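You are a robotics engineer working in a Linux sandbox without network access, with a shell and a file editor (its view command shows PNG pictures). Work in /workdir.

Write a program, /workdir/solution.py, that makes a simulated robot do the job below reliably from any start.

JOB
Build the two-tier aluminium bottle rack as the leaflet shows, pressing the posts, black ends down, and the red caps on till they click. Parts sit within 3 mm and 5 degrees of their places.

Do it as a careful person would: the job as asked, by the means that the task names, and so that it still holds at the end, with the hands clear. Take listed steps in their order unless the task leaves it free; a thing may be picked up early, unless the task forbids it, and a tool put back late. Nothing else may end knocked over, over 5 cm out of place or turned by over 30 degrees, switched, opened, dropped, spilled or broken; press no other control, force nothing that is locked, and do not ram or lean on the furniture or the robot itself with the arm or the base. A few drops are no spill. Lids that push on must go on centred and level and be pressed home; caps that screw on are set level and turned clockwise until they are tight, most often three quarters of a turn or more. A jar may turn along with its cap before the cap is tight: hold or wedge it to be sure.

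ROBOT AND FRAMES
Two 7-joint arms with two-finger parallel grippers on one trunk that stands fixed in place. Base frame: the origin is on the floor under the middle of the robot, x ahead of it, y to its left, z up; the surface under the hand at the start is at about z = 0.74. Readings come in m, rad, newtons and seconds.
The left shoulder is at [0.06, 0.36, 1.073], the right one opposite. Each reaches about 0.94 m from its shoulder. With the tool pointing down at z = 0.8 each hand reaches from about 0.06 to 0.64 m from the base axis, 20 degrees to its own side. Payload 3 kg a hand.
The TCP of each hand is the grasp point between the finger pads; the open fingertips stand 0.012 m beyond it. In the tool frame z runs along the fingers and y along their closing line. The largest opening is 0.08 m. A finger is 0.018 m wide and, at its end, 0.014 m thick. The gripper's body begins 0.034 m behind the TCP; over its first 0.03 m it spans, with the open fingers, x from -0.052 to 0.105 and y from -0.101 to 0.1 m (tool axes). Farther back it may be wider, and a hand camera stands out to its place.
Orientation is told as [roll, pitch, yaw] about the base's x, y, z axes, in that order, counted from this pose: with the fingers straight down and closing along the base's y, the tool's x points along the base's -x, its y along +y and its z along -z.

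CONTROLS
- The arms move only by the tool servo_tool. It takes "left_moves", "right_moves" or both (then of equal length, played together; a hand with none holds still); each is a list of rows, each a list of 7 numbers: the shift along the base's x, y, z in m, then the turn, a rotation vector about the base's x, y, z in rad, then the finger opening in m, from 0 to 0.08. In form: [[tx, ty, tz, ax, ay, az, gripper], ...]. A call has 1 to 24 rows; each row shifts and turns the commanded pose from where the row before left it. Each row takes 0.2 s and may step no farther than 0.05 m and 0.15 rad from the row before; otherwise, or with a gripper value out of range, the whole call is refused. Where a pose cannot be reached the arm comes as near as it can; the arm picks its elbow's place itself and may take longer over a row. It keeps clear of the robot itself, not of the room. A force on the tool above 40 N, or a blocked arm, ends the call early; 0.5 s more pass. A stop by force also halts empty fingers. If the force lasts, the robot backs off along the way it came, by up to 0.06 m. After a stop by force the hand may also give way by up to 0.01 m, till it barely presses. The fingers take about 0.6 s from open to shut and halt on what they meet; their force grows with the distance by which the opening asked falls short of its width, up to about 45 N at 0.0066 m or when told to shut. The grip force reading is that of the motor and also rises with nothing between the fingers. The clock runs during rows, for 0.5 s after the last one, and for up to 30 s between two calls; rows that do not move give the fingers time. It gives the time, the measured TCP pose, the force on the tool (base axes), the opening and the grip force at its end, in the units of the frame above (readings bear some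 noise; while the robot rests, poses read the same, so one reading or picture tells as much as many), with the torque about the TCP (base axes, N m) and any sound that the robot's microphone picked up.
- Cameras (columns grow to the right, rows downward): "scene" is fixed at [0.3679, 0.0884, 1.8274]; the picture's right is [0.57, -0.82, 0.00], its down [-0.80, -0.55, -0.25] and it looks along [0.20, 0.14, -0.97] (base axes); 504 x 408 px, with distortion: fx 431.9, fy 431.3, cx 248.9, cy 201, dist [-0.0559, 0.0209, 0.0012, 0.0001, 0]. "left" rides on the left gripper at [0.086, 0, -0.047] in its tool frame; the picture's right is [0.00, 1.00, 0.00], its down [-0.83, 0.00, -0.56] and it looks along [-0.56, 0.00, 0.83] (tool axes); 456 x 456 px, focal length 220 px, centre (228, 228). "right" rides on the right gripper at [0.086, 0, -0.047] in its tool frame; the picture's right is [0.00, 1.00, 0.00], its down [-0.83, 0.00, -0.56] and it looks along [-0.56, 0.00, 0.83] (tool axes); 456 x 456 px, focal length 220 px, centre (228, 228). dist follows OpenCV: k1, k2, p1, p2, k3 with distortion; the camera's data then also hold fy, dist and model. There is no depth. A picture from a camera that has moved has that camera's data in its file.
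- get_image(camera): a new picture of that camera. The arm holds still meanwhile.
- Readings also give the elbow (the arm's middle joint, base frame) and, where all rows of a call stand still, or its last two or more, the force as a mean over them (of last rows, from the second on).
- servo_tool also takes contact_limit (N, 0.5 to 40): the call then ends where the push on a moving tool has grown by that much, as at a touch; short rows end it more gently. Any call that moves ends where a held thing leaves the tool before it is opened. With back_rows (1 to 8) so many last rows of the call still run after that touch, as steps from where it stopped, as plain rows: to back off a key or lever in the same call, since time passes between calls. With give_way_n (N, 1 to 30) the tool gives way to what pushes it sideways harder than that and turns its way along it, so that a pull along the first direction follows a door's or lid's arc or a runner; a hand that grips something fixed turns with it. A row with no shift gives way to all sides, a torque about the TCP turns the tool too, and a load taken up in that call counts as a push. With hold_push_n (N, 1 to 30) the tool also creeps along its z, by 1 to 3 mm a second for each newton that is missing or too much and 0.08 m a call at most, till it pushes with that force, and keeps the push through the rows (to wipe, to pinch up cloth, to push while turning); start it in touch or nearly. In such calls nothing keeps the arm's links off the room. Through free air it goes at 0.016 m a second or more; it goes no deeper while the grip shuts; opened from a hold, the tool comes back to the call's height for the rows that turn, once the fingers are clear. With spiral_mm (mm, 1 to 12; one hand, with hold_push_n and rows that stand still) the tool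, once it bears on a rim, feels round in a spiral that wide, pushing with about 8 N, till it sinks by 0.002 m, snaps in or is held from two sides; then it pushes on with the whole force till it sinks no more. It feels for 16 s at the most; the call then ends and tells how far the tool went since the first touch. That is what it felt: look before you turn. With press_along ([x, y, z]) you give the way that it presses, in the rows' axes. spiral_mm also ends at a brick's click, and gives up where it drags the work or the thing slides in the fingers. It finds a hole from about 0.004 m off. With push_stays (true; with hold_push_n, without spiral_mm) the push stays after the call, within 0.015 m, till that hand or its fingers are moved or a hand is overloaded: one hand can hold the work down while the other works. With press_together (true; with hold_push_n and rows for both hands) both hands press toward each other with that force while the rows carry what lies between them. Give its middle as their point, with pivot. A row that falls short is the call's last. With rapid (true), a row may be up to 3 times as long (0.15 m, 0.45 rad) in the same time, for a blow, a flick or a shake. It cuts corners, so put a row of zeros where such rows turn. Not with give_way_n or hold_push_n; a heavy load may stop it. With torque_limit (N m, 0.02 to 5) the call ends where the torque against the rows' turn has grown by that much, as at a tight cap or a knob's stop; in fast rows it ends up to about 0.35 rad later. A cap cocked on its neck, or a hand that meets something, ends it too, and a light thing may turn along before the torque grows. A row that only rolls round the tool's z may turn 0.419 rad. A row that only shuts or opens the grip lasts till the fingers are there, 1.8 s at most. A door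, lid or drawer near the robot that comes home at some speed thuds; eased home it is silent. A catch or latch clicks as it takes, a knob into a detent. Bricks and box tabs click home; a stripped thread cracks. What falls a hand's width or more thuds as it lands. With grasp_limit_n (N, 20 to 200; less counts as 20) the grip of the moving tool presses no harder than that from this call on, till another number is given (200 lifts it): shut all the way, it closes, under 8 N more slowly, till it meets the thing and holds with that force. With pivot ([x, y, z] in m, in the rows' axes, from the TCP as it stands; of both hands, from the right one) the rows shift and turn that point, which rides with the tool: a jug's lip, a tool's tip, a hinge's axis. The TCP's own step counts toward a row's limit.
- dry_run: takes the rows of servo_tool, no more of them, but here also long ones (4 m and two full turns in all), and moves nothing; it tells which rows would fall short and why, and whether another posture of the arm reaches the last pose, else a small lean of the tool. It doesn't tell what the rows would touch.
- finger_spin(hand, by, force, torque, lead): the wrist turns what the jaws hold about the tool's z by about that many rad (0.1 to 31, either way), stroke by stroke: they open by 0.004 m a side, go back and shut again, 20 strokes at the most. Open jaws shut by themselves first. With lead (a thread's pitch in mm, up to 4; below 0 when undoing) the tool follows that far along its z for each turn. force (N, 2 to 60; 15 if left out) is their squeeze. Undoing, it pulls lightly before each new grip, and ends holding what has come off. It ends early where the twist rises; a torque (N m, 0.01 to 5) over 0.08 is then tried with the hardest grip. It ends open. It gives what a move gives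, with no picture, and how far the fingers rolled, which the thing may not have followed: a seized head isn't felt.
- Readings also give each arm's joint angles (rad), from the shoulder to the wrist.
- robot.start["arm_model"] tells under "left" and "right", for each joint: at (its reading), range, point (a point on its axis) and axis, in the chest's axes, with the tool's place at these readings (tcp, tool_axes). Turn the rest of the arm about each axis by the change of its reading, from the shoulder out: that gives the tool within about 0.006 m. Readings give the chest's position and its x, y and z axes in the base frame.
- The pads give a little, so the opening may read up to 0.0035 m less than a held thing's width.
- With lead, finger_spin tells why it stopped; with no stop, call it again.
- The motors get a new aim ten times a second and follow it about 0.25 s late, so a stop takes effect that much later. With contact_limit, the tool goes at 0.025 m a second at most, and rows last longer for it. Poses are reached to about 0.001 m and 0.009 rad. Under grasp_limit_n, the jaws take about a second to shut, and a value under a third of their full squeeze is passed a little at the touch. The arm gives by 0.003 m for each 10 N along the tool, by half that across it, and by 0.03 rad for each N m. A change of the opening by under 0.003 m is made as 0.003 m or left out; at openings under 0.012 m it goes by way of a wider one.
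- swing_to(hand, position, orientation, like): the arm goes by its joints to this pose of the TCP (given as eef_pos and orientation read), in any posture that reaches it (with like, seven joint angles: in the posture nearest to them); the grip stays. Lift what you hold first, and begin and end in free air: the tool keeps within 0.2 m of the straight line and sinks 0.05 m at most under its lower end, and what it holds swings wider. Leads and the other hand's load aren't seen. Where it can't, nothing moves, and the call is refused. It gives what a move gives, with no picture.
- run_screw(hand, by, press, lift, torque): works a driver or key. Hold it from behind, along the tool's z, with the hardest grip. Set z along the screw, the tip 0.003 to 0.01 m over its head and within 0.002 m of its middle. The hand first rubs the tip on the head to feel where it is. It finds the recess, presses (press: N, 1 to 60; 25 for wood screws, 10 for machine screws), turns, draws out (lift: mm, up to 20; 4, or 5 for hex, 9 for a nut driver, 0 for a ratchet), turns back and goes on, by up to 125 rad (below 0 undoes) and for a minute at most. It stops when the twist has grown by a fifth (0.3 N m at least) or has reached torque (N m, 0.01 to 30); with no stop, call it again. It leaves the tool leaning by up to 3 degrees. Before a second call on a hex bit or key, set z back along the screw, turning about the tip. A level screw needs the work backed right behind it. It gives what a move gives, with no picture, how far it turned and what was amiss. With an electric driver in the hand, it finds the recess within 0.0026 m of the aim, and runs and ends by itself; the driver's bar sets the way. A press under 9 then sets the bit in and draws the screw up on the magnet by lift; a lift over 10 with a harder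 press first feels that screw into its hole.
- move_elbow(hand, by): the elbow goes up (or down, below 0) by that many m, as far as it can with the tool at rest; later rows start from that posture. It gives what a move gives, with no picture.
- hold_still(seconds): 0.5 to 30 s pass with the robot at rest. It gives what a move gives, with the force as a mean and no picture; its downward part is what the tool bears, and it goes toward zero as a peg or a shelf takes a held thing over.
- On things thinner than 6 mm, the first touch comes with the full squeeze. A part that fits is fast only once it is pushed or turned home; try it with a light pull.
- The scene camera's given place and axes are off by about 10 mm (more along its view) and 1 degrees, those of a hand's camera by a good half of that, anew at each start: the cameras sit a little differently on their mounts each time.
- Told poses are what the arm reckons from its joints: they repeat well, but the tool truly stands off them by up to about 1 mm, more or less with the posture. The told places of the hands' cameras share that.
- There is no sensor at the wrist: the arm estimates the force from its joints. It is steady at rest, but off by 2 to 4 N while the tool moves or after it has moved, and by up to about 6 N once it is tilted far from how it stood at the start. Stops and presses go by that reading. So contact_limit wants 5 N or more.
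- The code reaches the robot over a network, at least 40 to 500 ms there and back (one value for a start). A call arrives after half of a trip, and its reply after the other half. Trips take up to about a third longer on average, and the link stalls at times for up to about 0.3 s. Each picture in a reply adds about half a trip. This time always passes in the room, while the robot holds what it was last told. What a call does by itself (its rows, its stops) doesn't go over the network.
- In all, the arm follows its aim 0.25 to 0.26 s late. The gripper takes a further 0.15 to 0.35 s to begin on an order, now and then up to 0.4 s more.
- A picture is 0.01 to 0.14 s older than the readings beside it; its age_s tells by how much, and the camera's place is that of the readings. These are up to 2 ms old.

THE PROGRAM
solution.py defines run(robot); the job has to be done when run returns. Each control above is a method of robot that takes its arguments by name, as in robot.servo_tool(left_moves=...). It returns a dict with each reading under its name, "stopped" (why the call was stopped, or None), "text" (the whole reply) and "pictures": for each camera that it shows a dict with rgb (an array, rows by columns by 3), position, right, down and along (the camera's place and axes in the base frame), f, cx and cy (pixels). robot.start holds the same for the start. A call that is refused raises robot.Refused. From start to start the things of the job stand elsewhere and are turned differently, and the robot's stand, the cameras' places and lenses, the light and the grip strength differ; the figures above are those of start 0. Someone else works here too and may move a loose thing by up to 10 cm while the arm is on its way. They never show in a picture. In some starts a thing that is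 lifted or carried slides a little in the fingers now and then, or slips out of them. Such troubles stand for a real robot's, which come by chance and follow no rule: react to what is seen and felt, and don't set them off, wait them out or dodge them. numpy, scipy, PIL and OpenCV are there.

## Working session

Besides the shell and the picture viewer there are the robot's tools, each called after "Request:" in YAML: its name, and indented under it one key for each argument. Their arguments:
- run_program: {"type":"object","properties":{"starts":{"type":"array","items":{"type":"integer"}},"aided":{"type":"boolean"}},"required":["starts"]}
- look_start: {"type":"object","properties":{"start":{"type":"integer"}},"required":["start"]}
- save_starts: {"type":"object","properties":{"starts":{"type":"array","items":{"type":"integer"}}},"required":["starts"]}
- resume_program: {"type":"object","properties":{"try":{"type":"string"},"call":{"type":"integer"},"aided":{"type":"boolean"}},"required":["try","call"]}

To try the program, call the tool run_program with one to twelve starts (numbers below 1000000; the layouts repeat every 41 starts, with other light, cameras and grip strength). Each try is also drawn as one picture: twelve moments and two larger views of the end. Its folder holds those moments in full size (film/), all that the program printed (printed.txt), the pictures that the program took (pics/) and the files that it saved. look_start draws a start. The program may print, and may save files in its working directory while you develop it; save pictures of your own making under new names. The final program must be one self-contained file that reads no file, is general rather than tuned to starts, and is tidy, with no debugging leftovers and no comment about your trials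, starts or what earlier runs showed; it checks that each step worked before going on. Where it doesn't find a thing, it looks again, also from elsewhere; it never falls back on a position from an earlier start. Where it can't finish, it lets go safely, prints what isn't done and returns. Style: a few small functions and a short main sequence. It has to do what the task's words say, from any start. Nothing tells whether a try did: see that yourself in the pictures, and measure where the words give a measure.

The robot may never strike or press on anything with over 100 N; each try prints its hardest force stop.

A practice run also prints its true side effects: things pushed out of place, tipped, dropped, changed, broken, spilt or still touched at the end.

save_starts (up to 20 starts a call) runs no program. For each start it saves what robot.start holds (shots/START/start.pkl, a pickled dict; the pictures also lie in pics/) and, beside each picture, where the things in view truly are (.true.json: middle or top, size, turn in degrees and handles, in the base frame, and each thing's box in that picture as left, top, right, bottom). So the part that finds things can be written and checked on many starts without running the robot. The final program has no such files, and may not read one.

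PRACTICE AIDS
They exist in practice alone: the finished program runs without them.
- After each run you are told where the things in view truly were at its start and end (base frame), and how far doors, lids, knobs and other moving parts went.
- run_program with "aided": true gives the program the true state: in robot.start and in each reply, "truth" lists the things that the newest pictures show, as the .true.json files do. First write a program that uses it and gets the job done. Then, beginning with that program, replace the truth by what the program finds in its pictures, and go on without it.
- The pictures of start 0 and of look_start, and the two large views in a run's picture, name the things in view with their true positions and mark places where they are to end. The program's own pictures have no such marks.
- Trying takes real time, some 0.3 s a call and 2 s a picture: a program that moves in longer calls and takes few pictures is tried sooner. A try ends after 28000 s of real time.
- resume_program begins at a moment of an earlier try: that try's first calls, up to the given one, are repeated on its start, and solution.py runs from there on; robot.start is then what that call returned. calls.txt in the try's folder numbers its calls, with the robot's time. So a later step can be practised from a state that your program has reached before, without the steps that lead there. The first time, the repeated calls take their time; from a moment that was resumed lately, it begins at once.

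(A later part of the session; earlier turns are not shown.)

```bash
cd /workdir && ls && wc -l src/* && cat build.sh exp.sh lg.sh && cat src/a_geom.py src/b_shapes.py
```

```text
__pycache__
build.sh
cases.py
dev.py
dims.py
e1.py
e2.py
e3.py
exp.sh
lg.sh
lib0.py
m.jpg
p1.txt
p2.txt
pics
plan_all.py
runs
shots
show.py
solution.py
src
src_v1
start0
t1.py
t2.py
t3.py
t4.py
t5.py
t6.py
t7.py
t8.py
t9.py
tab.py
tab2.py
v
   72 src/a_geom.py
  102 src/b_shapes.py
  144 src/c_view.py
  113 src/d_fit.py
  133 src/e_hand.py
  108 src/f_bench.py
   72 src/g_survey.py
   48 src/h_plan.py
  232 src/i_work.py
   68 src/j_seek.py
   80 src/z_spy.py
 1172 total
#!/bin/bash
# ./build.sh [final]
cd /workdir
if [ "$1" = final ]; then cat src/[a-y]_*.py | grep -v '#dev$' > solution.py; else cat src/[a-z]_*.py > solution.py; fi
python3 -m py_compile solution.py && wc -l solution.py
#!/bin/bash
# ./exp.sh file : dev build whose run() is taken from file
cd /workdir; cat src/[a-z]_*.py $1 > solution.py; python3 -m py_compile solution.py
#!/bin/bash
# brief log: ./lg.sh run [from-pattern]
sed -n "/${2:-^PICK}/,\$p" /workdir/runs/$1/log.txt | grep -v '^  look\|^   tier' | awk '!/^  move/ || /\{|stopped|heard|short/' | sed 's/contact_limit/cl/; s/ gap / g/; s/  */ /g; s/\[ /[/g; s/^ move //' | cut -c1-${3:-230}
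import itertools
from collections import namedtuple

import cv2
import numpy as np
from scipy.optimize import least_squares
from scipy.spatial.transform import Rotation

MM = 0.001
UP = np.array([0.0, 0.0, 1.0])
FINGERS_DOWN = np.diag([-1.0, 1.0, -1.0])
TABLE = 0.74


class Trouble(Exception):
    """A step went wrong."""


# ---------------------------------------------------------------- poses (4 x 4 matrices)

def pose(at=(0, 0, 0), yaw=0.0, axes=None):
    result = np.eye(4)
    result[:3, :3] = Rotation.from_rotvec(UP * yaw).as_matrix() if axes is None else axes
    result[:3, 3] = at
    return result


def tool_pose(at, yaw=0.0, pitch=0.0, roll=0.0):
    return pose(at, axes=Rotation.from_euler("xyz", [roll, pitch, yaw]).as_matrix() @ FINGERS_DOWN)


def inverse(frame):
    return np.linalg.inv(frame)


def apply(frame, points):
    return np.asarray(points) @ frame[:3, :3].T + frame[:3, 3]


def raised(frame, height):
    return pose(UP * height) @ frame


def nudged(frame, step):
    """The frame shifted by step[:3] and turned about its own origin by step[3:] (base axes)."""
    return pose(frame[:3, 3] + step[:3], axes=Rotation.from_rotvec(step[3:]).as_matrix() @ frame[:3, :3])


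def difference(to, start):
    """The step for which nudged(start, step) is to."""
    turn = Rotation.from_matrix(to[:3, :3] @ start[:3, :3].T).as_rotvec()
    return np.concatenate([to[:3, 3] - start[:3, 3], turn])


def gaps(one, other):
    """Distance and angle between two poses."""
    step = difference(one, other)
    return np.linalg.norm(step[:3]), np.linalg.norm(step[3:])


def lean_of(frame):
    """The angle between the frame's z and the upright, whichever way it points."""
    return np.arccos(min(1.0, abs(frame[2, 2])))


def yaw_of(frame):
    return np.arctan2(-frame[0, 1], frame[1, 1])


def wrapped(angle, period=2 * np.pi):
    return (angle + period / 2) % period - period / 2


# ---------------------------------------------------------------- the kit (sizes in mm, origins at the foot)

class Shape:
    """A part as boxes that hide things, points along its edges, and points on its plain faces."""

    def __init__(self, pieces):
        self.boxes, self.points, self.directions, self.plain = (np.concatenate(p) for p in zip(*pieces))
        self.middle = (self.points.min(0) + self.points.max(0)) / 2

    def placed(self, frame):
        """This shape as a piece of a larger one; the frame turns by quarter turns only."""
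        return (np.sort(apply(frame, self.boxes), axis=1), apply(frame, self.points),
                self.directions @ frame[:3, :3].T, apply(frame, self.plain))


def piece(lines=(), boxes=(), plain=()):
    points, directions = [np.zeros((0, 3))], [np.zeros((0, 3))]
    for start, end in np.array(lines, float) * MM:
        length = np.linalg.norm(end - start)
        count = max(2, int(length / (3.5 * MM if length > 0.05 else 2 * MM)))
        points.append(np.linspace(start, end, count + 2)[1:-1])
        directions.append(np.tile((end - start) / length, (count, 1)))
    boxes = (np.reshape(boxes, (-1, 2, 3)) + [[0.15], [-0.15]]) * MM
    return boxes, np.concatenate(points), np.concatenate(directions), np.reshape(plain, (-1, 3)) * MM


def square(x, y, z, half_x, half_y):
    return [(x + i * half_x, y + j * half_y, z) for i, j in ((-1, -1), (1, -1), (1, 1), (-1, 1))]


def outline(corners):
    return list(zip(corners, corners[1:] + corners[:1]))


def block(x, y, half_x, half_y, foot, head, taper=(0, 0)):
    """An upright box from foot to head, whose head end may be chamfered by taper in x and y."""
    shoulder = head - np.sign(head - foot) * 2.8 if any(taper) else head
    levels = [square(x, y, foot, half_x, half_y), square(x, y, shoulder, half_x, half_y)]
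    if any(taper):
        levels.append(square(x, y, head, half_x - taper[0], half_y - taper[1]))
    lines = [line for level in levels for line in outline(level)]
    lines += [line for lower, upper in zip(levels, levels[1:]) for line in zip(lower, upper)]
    boxes = [np.sort([(*level[0][:2], foot), level[2]], axis=0) for level in levels[1:]]
    return piece(lines, boxes)


def spigot(x, y, foot, head):
    return block(x, y, 7.5, 7.5, foot, head, (2.2, 2.2))


def post(length):
    return Shape([block(0, 0, 9.9, 9.9, 0, length),
                  piece(outline(square(0, 0, length, 7.6, 7.6)) + outline(square(0, 0, 7.5, 9.9, 9.9)))])


def rail(length):
    half = length / 2
    top, bottom = square(0, 0, 19.7, half, 10), square(0, 0, 0, half, 10)
    return Shape([piece(outline(top) + outline(bottom)[::2] + list(zip(top, bottom)), [(bottom[0], top[2])])])


CORNERS = [(-110, -50), (110, -50), (110, 50), (-110, 50)]
BASE = Shape([block(x, y, 10, 10, 4, 24) for x, y in CORNERS] + [spigot(x, y, 24, 50) for x, y in CORNERS]
             + [block(0, y, 100, 9.8, 4, 23.8) for y in (-50, 50)] + [block(x, 0, 9.8, 40, 4, 23.8) for x in (-110, 110)]
             + [piece(plain=[(x, 0, 10) for x in range(-70, 71, 20)])])
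SHELF = Shape([piece(outline(square(0, 0, 3, 122, 62)), [((-122, -62, 0), (122, 62, 3))],
                     [(side * x, y, 3) for side in (-1, 1) for x in (45, 65, 85) for y in range(-45, 46, 15)]),
               block(0, 0, 2.9, 39.8, 3, 29.8)] + [piece(outline(square(x, y, 3, 8.3, 8.3))) for x, y in CORNERS])
JOINT = Shape([spigot(0, 0, 20, 0), block(0, 0, 9.8, 9.8, 20, 40), spigot(0, 0, 40, 62),
               block(17, 0, 7, 7.6, 22, 38, (0, 2.2)), block(0, 17, 7.6, 7, 22, 38, (2.2, 0))])
GUARD = Shape([block(0, 0, 100, 9.9, 18, 37.8)] + [block(x, 0, 9.9, 9.9, 18, 38) for x in (-110, 110)]
              + [spigot(x, 0, 18, 0) for x in (-110, 110)])
CAP = Shape([block(0, 0, 9.7, 9.7, 0.4, 21.5)])
LONG_POST, SHORT_POST, LONG_RAIL, SHORT_RAIL = post(100), post(45), rail(199), rail(79)

TRAY_PLACES = ([(LONG_POST, -112.5 + 45 * i, 52) for i in range(4)] + [(SHORT_POST, x, 52) for x in (67.5, 112.5)]
               + [(JOINT, -99 + 62 * i, -54) for i in range(4)] + [(CAP, 109, y) for y in (-117, -177)]
               + [(SHORT_RAIL, x, -100) for x in (-82, 38)] + [(LONG_RAIL, -22, y) for y in (-147, -194)]
               + [(GUARD, 0, 0)])
RIM = Shape([piece(outline(square(0, -72.5, 8, 134 - inset, 148.5 - inset))) for inset in (0, 4)])
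TRAY = Shape([shape.placed(pose((x * MM, y * MM, 0))) for shape, x, y in TRAY_PLACES])


X, Y, Z = np.eye(3)
QUARTERS, HALVES = np.arange(4) * np.pi / 2, np.arange(2) * np.pi

# grips: place (mm) and closing line, the best first; turns: those that leave the part the same; entry: its way in (mm)
Kind = namedtuple("Kind", "name width grips turns entry clicks")
KINDS = {
    BASE: Kind("base frame", 20, [((x, y, 17), Y) for x in (0, -30, 30) for y in (-50, 50)], HALVES, 0, False),
    SHELF: Kind("shelf", 6, [((0, y, 20), X) for y in (0, -15, 15, -30, 30)], HALVES, 26, False),
    LONG_POST: Kind("long post", 20, [((0, 0, z), way) for z in (82, 55) for way in (X, Y)], QUARTERS, 22, True),
    SHORT_POST: Kind("short post", 20, [((0, 0, 32), way) for way in (X, Y)], QUARTERS, 18, True),
    CAP: Kind("red cap", 20, [((0, 0, 11), way) for way in (X, Y)], QUARTERS, 18, True),
    JOINT: Kind("corner joint", 15, [((0, 0, 54), way) for way in (X, Y)], [0.0], 20, False),
    SHORT_RAIL: Kind("short rail", 20, [((x, 0, 10), way) for x in (0, -25, 25) for way in (Y, Z)], HALVES, 20, False),
    LONG_RAIL: Kind("long rail", 20, [((x, 0, 10), way) for x in (-25, 25, -55, 55, -85, 85) for way in (Y, Z)],
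                    HALVES, 20, False),
    GUARD: Kind("guard rail", 20, [((x, 0, 29), way) for x in (-30, 30, -60, 60, -88, 88) for way in (Y, Z)],
                HALVES, 18, False),
}
```

```bash
cd /workdir && cat src/c_view.py src/d_fit.py
```

```text
# ---------------------------------------------------------------- pictures

TONES = np.array([[1 / 3, 0.25, 0.2], [1 / 3, 0.0, -0.4], [1 / 3, -0.25, 0.2]], np.float32)
ANGLES = 12


def finger_boxes(gap):
    """What the fingers and the gripper's body fill, in the tool frame."""
    spans = [(10, 0, 15, -10, 11), (10, 0, 18, -15, -10), (11, 2, 22, -22, -15), (12, 6, 28, -45, -22)]
    boxes = [np.array([[-34, -102, -100], [34, 102, -33]]) * MM]
    for side, (width, inner, outer, back, front) in itertools.product((-1, 1), spans):
        near, far = sorted(side * (gap / 2 + reach * MM) for reach in (inner, outer))
        boxes.append([[-width * MM, near, back * MM], [width * MM, far, front * MM]])
    return np.array(boxes)


def blocked(points, eye, boxes):
    """Which points lie behind one of the boxes as seen from the eye (all in the boxes' frame)."""
    rays = eye - points
    rays[np.abs(rays) < 1e-9] = 1e-9
    hidden = np.zeros(len(points), bool)
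    for low, high in boxes:
        first, second = (low - points) / rays, (high - points) / rays
        enter, leave = np.minimum(first, second).max(1), np.maximum(first, second).min(1)
        hidden |= (enter < leave) & (leave > 0) & (enter < 1)
    return hidden


class View:
    """A picture of a hand camera, with the pose and opening of that hand."""

    def __init__(self, picture, tool, gap, mount):
        axes = np.array([picture["right"], picture["down"], picture["along"]], float).T
        self.told = pose(picture["position"], axes=Rotation.from_matrix(axes).as_matrix())
        self.camera = self.told @ mount
        self.focal = picture["f"]
        self.centre = np.array([picture["cx"], picture["cy"]]) - 0.5
        self.rgb = np.asarray(picture["rgb"], np.float32)
        self.tones = self.rgb @ TONES
        self.smooth = cv2.GaussianBlur(self.tones, (0, 0), 0.6)
        self.size = np.array(self.rgb.shape[1::-1])
        self.tool, self.gap = tool, gap
        grey = self.smooth[..., 0]
        self.grain = max(0.35, 1.5 * float(np.median(np.abs(grey[:, 2:] - grey[:, :-2]))) / 2)
        self.maps = {}

    def project(self, points):
        """Pixels and depths of points given in the base frame."""
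        local = (points - self.camera[:3, 3]) @ self.camera[:3, :3]
        depth = np.maximum(local[..., 2], 1e-3)
        return local[..., :2] / depth[..., None] * self.focal + self.centre, depth

    def inside(self, pixels):
        return ((pixels > 4) & (pixels < self.size - 5)).all(-1)

    def shows(self, points, others):
        """Which points are in the picture and hidden neither by the fingers nor by the (shape, pose) pairs."""
        pixels, depth = self.project(points)
        seen = self.inside(pixels) & (depth > 0.02)
        for boxes, frame in [(finger_boxes(self.gap), self.tool)] + [(s.boxes, f) for s, f in others]:
            back = inverse(frame)
            seen[seen] = ~blocked(apply(back, points[seen]), apply(back, self.camera[:3, 3]), boxes)
        return seen

    def sample(self, image, pixels):
        flat = pixels.reshape(len(pixels), -1, 2).astype(np.float32)
        values = cv2.remap(image, flat, None, cv2.INTER_LINEAR, borderMode=cv2.BORDER_REPLICATE)
        return values.reshape(pixels.shape[:-1] + image.shape[2:])

    def normals(self, points, directions):
        """Pixels of edge points, and the edges' unit normals in the picture."""
        pixels, _ = self.project(points)
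        along = self.project(points + directions * 1e-4)[0] - pixels
        along /= np.linalg.norm(along, axis=-1, keepdims=True) + 1e-12
        return pixels, np.stack([-along[..., 1], along[..., 0]], -1)

    def nearest_edges(self, pixels, normals, spread):
        """For each pixel, the offset along its normal to the likeliest edge, and that edge's clearness."""
        steps = np.arange(-np.ceil(2.5 * spread) - 1.5, np.ceil(2.5 * spread) + 1.6, 0.5)
        line = pixels[:, None] + steps[:, None] * normals[:, None]
        along = normals[:, None, ::-1] * (1, -1)
        profile = sum(self.sample(self.smooth, line + shift * along) for shift in (-2, -1, 0, 1, 2)) / 5
        slope = np.linalg.norm(profile[:, 2:] - profile[:, :-2], axis=2)
        before, here, after = slope[:, :-2], slope[:, 1:-1], slope[:, 2:]
        clear = here ** 2 / (here ** 2 + (4 * self.grain) ** 2) * ((here >= before) & (here > after))
        merit = clear * here ** 0.25 * np.exp(-0.5 * (steps[2:-2] / spread) ** 2)
        best = np.arange(len(pixels)), merit.argmax(1)
        bend = np.minimum(before[best] - 2 * here[best] + after[best], -1e-6)
        return steps[2:-2][best[1]] + 0.25 * np.clip((before[best] - after[best]) / bend, -1, 1), clear[best]

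    def edge_maps(self, blur):
        """For each direction, how near each pixel lies to a clear edge across it (0 to 1)."""
        if 0 not in self.maps:
            u, v = np.meshgrid(np.arange(-6, 7), np.arange(-6, 7))
            slopes, crests = [], []
            for angle in np.arange(ANGLES) * np.pi / ANGLES:
                across, along = u * np.cos(angle) + v * np.sin(angle), v * np.cos(angle) - u * np.sin(angle)
                kernel = across * np.exp(-0.5 * (across / 0.9) ** 2 - 0.5 * (along / 2.6) ** 2)
                slope = np.linalg.norm(cv2.filter2D(self.tones, -1, kernel / (kernel * across).sum()), axis=2)
                beside = [cv2.warpAffine(slope, np.float32([[1, 0, s * np.cos(angle)], [0, 1, s * np.sin(angle)]]),
                                         tuple(self.size)) for s in (-1, 1)]
                slopes.append(slope)
                crests.append(slope >= np.maximum(*beside))
            slopes = np.array(slopes)
            floor = max(4 * np.median(slopes), 0.8)
            clear = slopes ** 4 / (slopes ** 4 + floor ** 4) * (slopes > 0.7 * slopes.max(0))
            self.maps[0] = (clear * np.array(crests)).astype(np.float32)
        if blur not in self.maps:
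            maps = np.array([np.minimum(cv2.GaussianBlur(m, (0, 0), blur) * blur * 2.5, 1) for m in self.maps[0]])
            maps = np.concatenate([maps, maps.max(0, keepdims=True)])
            maps[:, [0, -1], :] = maps[:, :, [0, -1]] = 0.25
            self.maps[blur] = maps
        return self.maps[blur]

    def forget(self, things):
        """Takes the edges of these known things, and of the fingers, out of the edge maps."""
        known = np.zeros(self.size[::-1], np.uint8)
        for shape, frame in things:
            points = apply(frame, shape.points)
            pixels, depths = self.project(points[self.shows(points, things)])
            for pixel, depth in zip(np.rint(pixels).astype(int).tolist(), depths):
                cv2.circle(known, pixel, int(np.clip(0.0022 * self.focal / depth, 2, 4)), 1, -1)
        for box in finger_boxes(self.gap)[1:]:
            corners = self.project(apply(self.tool, np.array(list(itertools.product(*box.T)))))[0]
            cv2.fillConvexPoly(known, cv2.convexHull(np.clip(corners, -2000, 2000).astype(np.int32)), 1)
        self.edge_maps(2)
        self.maps = {0: np.where(known, np.float32(0.03), self.maps[0])}

    def match(self, shape, chosen, poses, blur):
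        """For many poses at once, how well the chosen edge points lie on edges and the plain faces on none."""
        maps = self.edge_maps(blur)
        local = (inverse(self.camera) @ poses)[:, :3].astype(np.float32)
        points = np.concatenate([shape.points[chosen], shape.plain]).astype(np.float32)
        x, y, z = (local[:, :, :3] @ points.T + local[:, :, 3:]).transpose(1, 0, 2)
        dx, dy, dz = (local[:, :, :3] @ shape.directions[chosen].T.astype(np.float32)).transpose(1, 0, 2)
        x, y = x / np.maximum(z, 1e-3), y / np.maximum(z, 1e-3)
        column = np.clip(x * self.focal + self.centre[0] + 0.5, 0, self.size[0] - 1).astype(int)
        row = np.clip(y * self.focal + self.centre[1] + 0.5, 0, self.size[1] - 1).astype(int)
        n = len(chosen)
        angle = np.rint(np.arctan2(x[:, :n] * dz - dx, dy - y[:, :n] * dz) * (ANGLES / np.pi)).astype(int) % ANGLES
        score = maps[angle, row[:, :n], column[:, :n]].mean(1)
        return score - 0.4 * maps[-1, row[:, n:], column[:, n:]].mean(1) if len(shape.plain) else score


# ---------------------------------------------------------------- finding a shape in pictures

def leeway(across, height, tilt, turn):
    """How unsure a pose is, as six standard deviations."""
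    return np.array([across, across, height, tilt, tilt, turn])


def visible(shape, frame, view, others, most=None):
    """Numbers of the shape's edge points that the view should show."""
    chosen = np.flatnonzero(view.shows(apply(frame, shape.points), [(shape, frame), *others]))
    if most and len(chosen) > most:
        chosen = chosen[np.linspace(0, len(chosen) - 1, most).astype(int)]
    return chosen


def sweep(shape, view, middle, reach, period, count, step=0.007):
    """The best few poses on a grid of shifts (up to reach in x and y) and turns about the upright."""
    shifts = np.array(list(itertools.product(*(np.arange(-r, r + step / 2, step) for r in reach))))
    radius = np.linalg.norm(shape.points - shape.points.mean(0), axis=1).max()
    depth = np.linalg.norm(middle[:3, 3] - view.camera[:3, 3])
    blur = float(np.clip(np.round(0.7 * step / depth * view.focal), 2, 8))
    found = []
    for yaw in np.linspace(0, period, int(np.ceil(period / min(1.6 * step / radius, 0.26))), endpoint=False):
        frame = nudged(middle, np.array([0, 0, 0, 0, 0, yaw]))
        eye = apply(inverse(frame), view.camera[:3, 3])
        chosen = np.flatnonzero(~blocked(shape.points, eye, shape.boxes))
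        chosen = chosen[np.linspace(0, len(chosen) - 1, 90).astype(int)]
        poses = np.tile(frame, (len(shifts), 1, 1))
        poses[:, :2, 3] += shifts
        scores = view.match(shape, chosen, poses, blur)
        found += [(scores[i], poses[i]) for i in np.argsort(-scores)[:count]]
    best = []
    for _, frame in sorted(found, key=lambda item: -item[0]):
        if len(best) < count and all(np.abs(frame - other)[:3].dot([0.7 * radius] * 3 + [1]).max() > 2.2 * step
                                     for other in best):
            best.append(frame)
    return best


def settle(shape, frame, views, spread, others=(), blurs=(5, 3, 3, 2, 1.5), axes=np.eye(3), tries=500):
    """Improves a rough pose by shrinking random steps (spread, in the given axes); gives its score too."""
    random, score = np.random.default_rng(0), 0.0
    mean, cover, start = np.zeros(6), np.diag(spread ** 2), frame
    turn_to_base = np.kron(np.eye(2), axes)
    for blur in blurs:
        steps = np.vstack([mean, random.multivariate_normal(mean, cover, tries, check_valid="ignore")])
        moves = steps @ turn_to_base.T
        poses = np.tile(start, (len(steps), 1, 1))
        poses[:, :3, :3] = Rotation.from_rotvec(moves[:, 3:]).as_matrix() @ start[:3, :3]
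        poses[:, :3, 3] += moves[:, :3]
        seen = [(view, visible(shape, frame, view, others, 160)) for view in views]
        seen = [(view, chosen) for view, chosen in seen if len(chosen) > 20]
        if not seen:
            return 0.0, start
        scores = np.average([view.match(shape, chosen, poses, blur) for view, chosen in seen], axis=0,
                            weights=[len(chosen) for _, chosen in seen])
        scores -= 0.002 * ((steps / spread) ** 2).sum(1)
        elite = np.argsort(-scores)[:16]
        mean, cover = steps[elite[:4]].mean(0), 1.3 * np.cov(steps[elite].T) + np.diag((0.04 * spread) ** 2)
        score, frame = scores[elite[0]], poses[elite[0]]
    return score, frame


def refine(shape, frame, views, spread, others=(), expected=None, axes=np.eye(3), windows=(2.5, 2, 1.5, 1.2, 1, 1)):
    """Fits the pose to the nearest edges, to a fraction of a pixel; also gives the share of edges that agree."""
    expected = frame if expected is None else expected
    turn_to_base = np.kron(np.eye(2), axes)
    prior = turn_to_base @ np.diag(spread ** -2.0) @ turn_to_base.T
    support = 0.0
    for window in windows:
        normal_matrix, right_side, agree = prior.copy(), prior @ difference(expected, frame), []
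        for view in views:
            chosen = visible(shape, frame, view, others)
            if len(chosen) < 10:
                continue
            points = apply(frame, shape.points[chosen])
            pixels, normals = view.normals(points, shape.directions[chosen] @ frame[:3, :3].T)
            offsets, clear = view.nearest_edges(pixels, normals, window)
            by_shift = np.stack([((view.project(points + 1e-5 * e)[0] - pixels) * normals).sum(1) / 1e-5
                                 for e in np.eye(3)], 1)
            slopes = np.hstack([by_shift, np.cross(points - frame[:3, 3], by_shift)])
            weights = clear / (1 + (offsets / (0.6 * window)) ** 2) ** 2
            normal_matrix += slopes.T @ (slopes * weights[:, None])
            right_side += slopes.T @ (weights * offsets)
            agree.append(clear * np.exp(-0.5 * (offsets / 0.9) ** 2))
        if not agree:
            return 0.0, frame
        support = float(np.concatenate(agree).mean())
        frame = nudged(frame, np.linalg.solve(normal_matrix, right_side))
    return support, frame


def follow(shape, frame, view, spreads, others, axes=np.eye(3)):
    """The fit near a known pose; each wider spread has to give a clearly better one to be believed."""
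    fits = [refine(shape, frame, [view], spreads[0], others, frame, axes)]
    for rank, spread in enumerate(spreads):
        rough = settle(shape, frame, [view], spread, others, axes=axes)[1]
        support, found = refine(shape, rough, [view], spread, others, frame, axes)
        log("   tier", round(support, 2), np.round(np.kron(np.eye(2), axes.T) @ difference(found, frame) * 1000, 1))  #dev
        fits.append((support - 0.07 * rank, found))
    return max(fits, key=lambda fit: fit[0])


def best_fits(shape, seeds, views, spread, others=(), keep=4):
    """Follows up rough poses; gives the best few as (support, pose), the best first."""
    rough = sorted((settle(shape, seed, views, spread, others) for seed in seeds), key=lambda item: -item[0])
    fits = []
    for _, frame in rough[:keep]:
        _, frame = settle(shape, frame, views, spread / 2, others, (2, 2, 1.5, 1.5))
        fits.append(refine(shape, frame, views, spread, others))
    return sorted(fits, key=lambda item: -item[0])
```

```bash
cd /workdir && cat src/e_hand.py src/f_bench.py
```

```text
# ---------------------------------------------------------------- a hand

CAMERA_PLACE, CAMERA_AXIS = np.array([0.086, 0, -0.047]), np.array([-0.56, 0, 0.83])
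HAND_BULK = MM * np.array([[[-33, -101, -110], [33, 101, -34]], [[-52, -101, -110], [-33, 101, -44]],
                           [[33, -25, -110], [90, 25, -42]], [[90, -25, -110], [105, 25, -52]],
                           [[-50, -50, -260], [50, 50, -110]]])


def hand_boxes(opening):
    return np.concatenate([finger_boxes(opening)[1:], HAND_BULK])


def box_corners(boxes):
    return np.array([corner for low, high in boxes for corner in itertools.product(*zip(low, high))])


def looking_at(point, distance, yaw, pitch):
    """The tool pose from which the camera sees the point in the middle of its picture."""
    tool = tool_pose((0, 0, 0), yaw, pitch)
    tool[:3, 3] = point - apply(tool, CAMERA_PLACE + distance * CAMERA_AXIS)
    return tool


class Hand:
    """One arm: its moves, its fingers and its camera."""

    def __init__(self, robot, name):
        self.robot, self.name = robot, name
        self.side = 1 if name == "left" else -1
        self.shoulder = np.array(robot.start["chest position"]) + robot.start["arm_model"][name]["point"][0]
        self.mount = np.eye(4)
        self.part = self.in_hand = None
        self.sounds = ""
        self.read(robot.start)
        self.aim, self.opening = self.tool, min(self.gap, 0.08)

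    def read(self, reply):
        roll, pitch, yaw = reply[self.name + "_orientation"]
        self.tool = tool_pose(reply[self.name + "_eef_pos"], yaw, pitch, roll)
        self.gap, self.joints = reply[self.name + "_finger_gap"], reply[self.name + "_joint angles"]
        self.force, self.stopped = np.array(reply[self.name + "_ft_force"]), reply["stopped"]
        self.sounds += reply.get("heard") or ""

    def holds(self):
        return self.part is not None and self.gap > 0.6 * KINDS[self.part.shape].width * MM

    def bearing(self, tool):
        out = tool[:3, 3] - self.shoulder
        return np.arctan2(out[1], out[0])

    def wrist_turn(self, tool):
        """How far the wrist is turned from the middle of its range, and the yaw of that middle."""
        middle = self.bearing(tool) - self.side * np.pi / 4
        return wrapped(yaw_of(tool) - middle), middle

    def wrist(self, tool):
        """Where the forearm ends."""
        out = tool[:3, 3] - 0.207 * tool[:3, 2] - self.shoulder
        across = out - tool[:3, 2] * (out @ tool[:3, 2])
        return self.shoulder + out - 0.088 * across / np.linalg.norm(across)

    def reaches(self, tool):
        return 0.27 < np.linalg.norm(self.wrist(tool) - self.shoulder) < 0.706 and abs(self.wrist_turn(tool)[0]) < 2.55

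    def between(self, start, goal, step, turn_step=0.125):
        """Poses along a straight line; the wrist turns the way that its range allows."""
        yaws = [sum(self.wrist_turn(frame)) for frame in (start, goal)]
        leans = [pose(yaw=-yaw) @ pose(axes=frame[:3, :3]) for yaw, frame in zip(yaws, (start, goal))]
        lean, shift = difference(leans[1], leans[0]), goal[:3, 3] - start[:3, 3]
        turn = np.hypot(yaws[1] - yaws[0], np.linalg.norm(lean))
        count = int(max(1, np.ceil(np.linalg.norm(shift) / step), np.ceil(turn / turn_step)))
        return [pose(start[:3, 3] + t * shift, (1 - t) * yaws[0] + t * yaws[1]) @ nudged(leans[0], t * lean)
                for t in np.arange(1, count + 1) / count]

    def rows(self, track):
        return [[*map(float, difference(b, a)), float(self.opening)] for a, b in zip(track, track[1:])]

    def can_follow(self, *goals):
        """Asks the robot whether the arm would get through these poses."""
        track = [self.aim]
        for goal in goals:
            track += self.between(track[-1], goal, 1.0, 1.5)
        try:
            return "fall short" not in self.robot.dry_run(**{self.name + "_moves": self.rows(track)})["text"]
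        except self.robot.Refused:
            return True

    def move(self, *goals, step=0.04, rest=0, **options):
        """Goes through the goals; tells whether it got to the last without a stop."""
        track = [self.aim]
        for goal in goals:
            track += self.between(track[-1], goal, step)
        track += [track[-1]] * rest
        for first in range(0, len(track) - 1, 24):
            part = track[first:first + 25]
            self.read(self.robot.servo_tool(**{self.name + "_moves": self.rows(part)}, **options))
            distance, angle = gaps(self.tool, part[-1])
            log(f"  move {self.name} {fmt(self.tool)} err {np.round(difference(self.tool, part[-1]) * 1000, 1)} gap {self.gap}", options or "", self.robot.extra(self.name))  #dev
            arrived = not self.stopped and distance < 0.004 and angle < 0.04
            self.aim = nudged(part[-1], 0.25 * difference(self.tool, part[-1])) if arrived else self.tool
            if self.part and not self.holds():
                raise Trouble(f"the {KINDS[self.part.shape].name} left the fingers")
            if not arrived:
                return False
        return True

    def go(self, *goals, step=0.04):
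        """A move through free air, which has to arrive."""
        if not self.move(*goals, step=step) and (self.stopped or not self.move(goals[-1], step=step)):
            raise Trouble(f"the {self.name} hand did not get where it should")

    def grip(self, opening):
        self.opening = float(np.clip(opening, 0, 0.08))
        self.move(self.aim, rest=1)

    def unwind(self):
        """Brings the arm back to its plain posture, elbow up, about the tool where it is."""
        like = [float(self.bearing(self.tool)), 0.3, 0.0, 2.0, 0.0, 0.9, float(self.bearing(self.tool))]
        try:
            self.read(self.robot.swing_to(hand=self.name, position=self.tool[:3, 3].tolist(),
                                          orientation=[0.0, 0.0, float(yaw_of(self.tool))], like=like))
            self.aim = self.tool
            log("  unwind", self.name, self.joints)  #dev
        except self.robot.Refused:
            log("  unwind refused")  #dev
            pass

    def look(self):
        picture = self.robot.get_image(camera=self.name)["pictures"][self.name]
        self.robot.keep(picture, self)  #dev
        return View(picture, self.tool, self.gap, self.mount)


# ---------------------------------------------------------------- what stands on the table

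class Part:
    def __init__(self, shape, frame):
        self.shape, self.frame = shape, frame

    def points(self):
        return apply(self.frame, self.shape.points)

    def middle(self):
        return apply(self.frame, self.shape.middle)


class Bench:
    """The hands, the loose parts, the missing ones, and the rack as far as it is built."""

    def __init__(self, robot):
        self.robot = robot
        self.left, self.right = self.hands = Hand(robot, "left"), Hand(robot, "right")
        self.loose, self.missing, self.built = [], [], []
        self.rack = self.tray = None

    def add_to_rack(self, shape, place):
        self.built.append((shape, place))
        self.rack.shape = Shape([shape.placed(place) for shape, place in self.built])

    def lose(self, part):
        if part in self.loose:
            self.loose.remove(part)
        self.missing.append(part)

    def resting(self, without=None):
        return [part for part in self.loose + [self.rack, self.tray] if part and part is not without]

    def things(self, without=None):
        """The (shape, pose) of everything known, held parts too."""
        held = [(hand.part.shape, hand.tool @ hand.in_hand) for hand in self.hands if hand.part not in (None, without)]
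        return [(part.shape, part.frame) for part in self.resting(without)] + held

    def obstacles(self, without=None):
        return np.concatenate([np.zeros((0, 3))] + [part.points() for part in self.resting(without)])

    def leaflet_stand(self):
        """Points on the room that the leaflet takes, leaning behind the tray and to its left."""
        x, y = self.tray.frame[:2, 3]
        return np.array([(x + 0.14 + 0.2 * up, y + along, TABLE + up)
                         for up in np.arange(0, 0.3, 0.02) for along in np.arange(0, 0.48, 0.02)])


def touches(boxes, points, margin):
    """Whether one of the points comes within the margin of one of the boxes."""
    points = points[((points > boxes[:, 0].min(0) - margin) & (points < boxes[:, 1].max(0) + margin)).all(1), None]
    return ((points > boxes[:, 0] - margin) & (points < boxes[:, 1] + margin)).all(2).any()


def has_room(hand, tool, opening, obstacles, floor):
    """Whether the hand can come straight down to this pose."""
    boxes = hand_boxes(opening)
    if apply(tool, box_corners(boxes))[:, 2].min() < floor + 3 * MM:
        return False
    if np.linalg.norm(obstacles - hand.wrist(tool), axis=1).min(initial=1) < 0.07:
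        return False
    return not any(touches(boxes, apply(inverse(raised(tool, lift)), obstacles), 2 * MM)
                   for lift in np.arange(0, 0.2, 0.025))


def route(bench, hand, start, goal, carried):
    """Poses that lead up from the start and across to the goal, above everything near the way."""
    bulk = np.vstack([box_corners(hand_boxes(hand.opening)), *carried])
    hang = max(-(bulk @ frame[2, :3]).min() for frame in [start] + hand.between(start, goal, 1.0, 0.3))
    way = [frame.copy() for frame in (start, start, goal, goal)]
    if gaps(start, goal)[0] > 0.2:
        for frame in way[1:3]:
            frame[0, 3] = min(frame[0, 3], 0.7)
    line = np.concatenate([np.linspace(a[:2, 3], b[:2, 3], 12) for a, b in zip(way, way[1:])])
    obstacles = bench.obstacles()
    near = np.linalg.norm(obstacles[:, None, :2] - line, axis=2).min(1) < 0.07 + np.linalg.norm(bulk[:, :2], axis=1).max()
    height = max(obstacles[near, 2].max(initial=0), TABLE + 0.04) + hang + 0.02
    for frame in way:
        frame[2, 3] = max(frame[2, 3], height)
    return way


def travel(bench, hand, goal):
    """Up, across and down to the goal."""
    carried = [apply(hand.in_hand, box_corners(hand.part.shape.boxes))] if hand.part else []
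    way = route(bench, hand, hand.aim, goal, carried)
    for leg in (way[:1], way[1:], [goal]):
        leg = [frame for frame, before in zip(leg, [hand.aim] + leg) if max(gaps(frame, before)) > 2e-3]
        if leg:
            hand.go(*leg)


def park(bench, hand):
    """Takes the hand out of the way, and its arm back to the plain posture."""
    goal = tool_pose((0.52, hand.side * 0.5, TABLE + 0.32))
    if gaps(goal, hand.tool)[0] > 0.02:
        travel(bench, hand, goal)
    if abs(hand.joints[2]) > 0.6:
        hand.unwind()


def take_turn(bench, hand):
    park(bench, bench.right if hand is bench.left else bench.left)
    if abs(hand.joints[2]) > 0.9:
        park(bench, hand)
```

```bash
cd /workdir && cat src/g_survey.py src/h_plan.py
```

```text
# ---------------------------------------------------------------- looking round

def overview(bench, hand, x, y):
    """A picture from high above the point."""
    poses = [looking_at(np.array([x, y, TABLE]), 0.39, 0.0, pitch) for pitch in (0.25, 0.1, -0.05, -0.2)]
    travel(bench, hand, next((tool for tool in poses if hand.reaches(tool)), poses[-1]))
    return hand.look()


def scan(bench, hand, shape, height, spots, period, spread, enough, known=()):
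    """Looks from above at one spot after another, till it sees the shape somewhere new."""
    for x, y in spots:
        view = overview(bench, hand, x, y)
        seeds = sweep(shape, view, pose((x, y, height)), (0.19, 0.25), period, 24 if shape is SHELF else 10)
        for support, frame in best_fits(shape, seeds, [view], spread, keep=8):
            whole = view.inside(view.project(apply(frame, shape.points))[0]).mean() > 0.85
            log("scan", round(support, 2), fmt(frame), whole)  #dev
            if support > enough and whole and all(gaps(frame, other)[0] > 0.06 for other in known):
                return frame
    raise Trouble("a part could not be found")


def calibrate(bench, hand, part, middle):
    """Looks at the part from several sides and works out how the camera truly sits on the hand."""
    sightings = []
    for yaw, pitch in ((0, 0.5), (0.9, 0.15), (0, -0.15), (-1.3, 0.1), (-2.3, 0.35), (-1.2, 0.55)):
        tool = looking_at(apply(part.frame, middle), 0.26, hand.side * yaw, pitch)
        if hand.reaches(tool):
            travel(bench, hand, tool)
            view = hand.look()
            spread = leeway(0.009, 0.007, 0.015, 0.015)
            support, frame = best_fits(part.shape, [part.frame], [view], spread)[0]
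            log("calib", round(support, 2), fmt(frame))  #dev
            if support > 0.45:
                sightings.append((view.told, inverse(view.camera) @ frame))
    if len(sightings) < 3:
        raise Trouble("the hand camera could not be calibrated")
    level = pose(part.frame[:3, 3], yaw_of(part.frame))

    def misfit(values):
        mount, frame = nudged(np.eye(4), values[:6]), nudged(level, values[6:])
        errors = [difference(told @ mount @ seen, frame) / leeway(4e-4, 4e-4, 0.002, 0.002) for told, seen in sightings]
        return np.concatenate(errors + [values[:6] / leeway(0.008, 0.008, 0.015, 0.015), values[9:11] / 0.002])

    values = least_squares(misfit, np.zeros(12), x_scale=1e-3, loss="soft_l1").x
    hand.mount, part.frame = nudged(np.eye(4), values[:6]), nudged(level, values[6:])
    log("mount", np.round(values[:6] * 1000, 1), fmt(part.frame), "\n", np.round(misfit(values)[:-8].reshape(-1, 6), 1))  #dev


def survey(bench):
    """Finds the tray's parts, the base frame and the shelves."""
    steady = leeway(0.006, 0.006, 0.01, 0.05)
    take_turn(bench, bench.right)
    spots = [(0.7, -0.1), (0.6, -0.25), (0.62, 0.05), (0.45, -0.1)]
    tray = Part(TRAY, scan(bench, bench.right, TRAY, TABLE + 4 * MM, spots, 2 * np.pi, steady, 0.42))
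    bench.loose = [tray]
    calibrate(bench, bench.right, tray, np.array([0, -0.07, 0.02]))
    bench.loose = [Part(shape, tray.frame @ pose((x * MM, y * MM, 0))) for shape, x, y in TRAY_PLACES]
    bench.tray = Part(RIM, tray.frame)
    take_turn(bench, bench.left)
    spots = [(0.65, 0.22), (0.5, 0.25), (0.72, 0.35), (0.45, 0.05)]
    base = Part(BASE, scan(bench, bench.left, BASE, TABLE, spots, np.pi, steady, 0.5))
    bench.loose.append(base)
    calibrate(bench, bench.left, base, 0.02 * UP)
    spots = [(0.55, 0.52), (0.76, 0.55), (0.65, 0.65), (0.75, 0.42), (0.45, 0.4)]
    for first in range(2):
        known = [part.frame for part in bench.loose if part.shape is SHELF]
        frame = scan(bench, bench.left, SHELF, TABLE + 0.012, spots[first:] + spots[:first], np.pi,
                     leeway(0.007, 0.007, 0.08, 0.05), 0.55, known)
        bench.loose.append(Part(SHELF, frame))


# ---------------------------------------------------------------- choosing a grasp

# grasp: the tool in the part's frame once it is held; skew: how the hand rolls off that to reach far
Plan = namedtuple("Plan", "cost hand grasp skew goal opening")


def grasps(part):
    """Tool poses in the part's frame that come from above as it now lies, each with a cost."""
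    upright = part.frame[2, :3]
    for rank, (at, closing) in enumerate(KINDS[part.shape].grips):
        if abs(upright @ closing) > 0.75:
            continue
        top = max((side * axis for axis in (X, Y, Z) for side in (1, -1) if not axis @ closing), key=upright.dot)
        for across, pitch in itertools.product((closing, -closing), np.arange(-8, 13) / 10):
            axes = np.array([np.cross(top, across), across, -top]).T @ Rotation.from_rotvec(Y * pitch).as_matrix()
            for lift in (0, 5.5, 8.5, 12):
                yield 0.1 * rank + 0.05 * lift, pose((np.array(at) + lift * top) * MM, axes=axes)


def grasp_plans(bench, part, goals):
    """The grasps with reach and room at the part and at one of the goals, the plainest first."""
    obstacles = np.vstack([bench.obstacles(without=part), bench.leaflet_stand()])
    rolls = np.arange(-5, 6) / 10 if part.shape is SHELF else [0]
    skews = [pose(axes=Rotation.from_rotvec(X * roll).as_matrix()) for roll in rolls]
    plans = []
    for (cost, grasp), skew, goal in itertools.product(grasps(part), skews, goals):
        ends = part.frame @ grasp @ skew, goal @ grasp
        if max(tool[2, 2] for tool in ends) < -0.3:
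            cost += 10 * max(map(lean_of, ends)) + 40 * lean_of(skew) + sum(0.3 * abs(yaw_of(tool)) for tool in ends)
            plans += [Plan(cost + 1.5 * (hand.side > 0) + sum(0.2 * abs(hand.wrist_turn(tool)[0]) for tool in ends),
                           hand, grasp, skew, goal, 0) for hand in bench.hands]
    for plan in sorted(plans, key=lambda plan: plan.cost):
        ends = part.frame @ plan.grasp @ plan.skew, plan.goal @ plan.grasp
        if (not all(plan.hand.reaches(raised(tool, lift)) for tool in ends for lift in (0, 0.06))
                or touches(HAND_BULK, apply(inverse(plan.grasp), part.shape.points), 3 * MM)):
            continue
        floors = [apply(frame, part.shape.points)[:, 2].min() for frame in (part.frame, plan.goal)]
        for opening in (KINDS[part.shape].width + np.array([14, 9])) * MM:
            if all(has_room(plan.hand, tool, opening, obstacles, floor) for tool, floor in zip(ends, floors)):
                yield plan._replace(opening=opening)
                break


def alike(shape, frame):
    """The poses in which the part looks the same as in this one."""
    return [frame @ pose(yaw=turn) for turn in KINDS[shape].turns]
```

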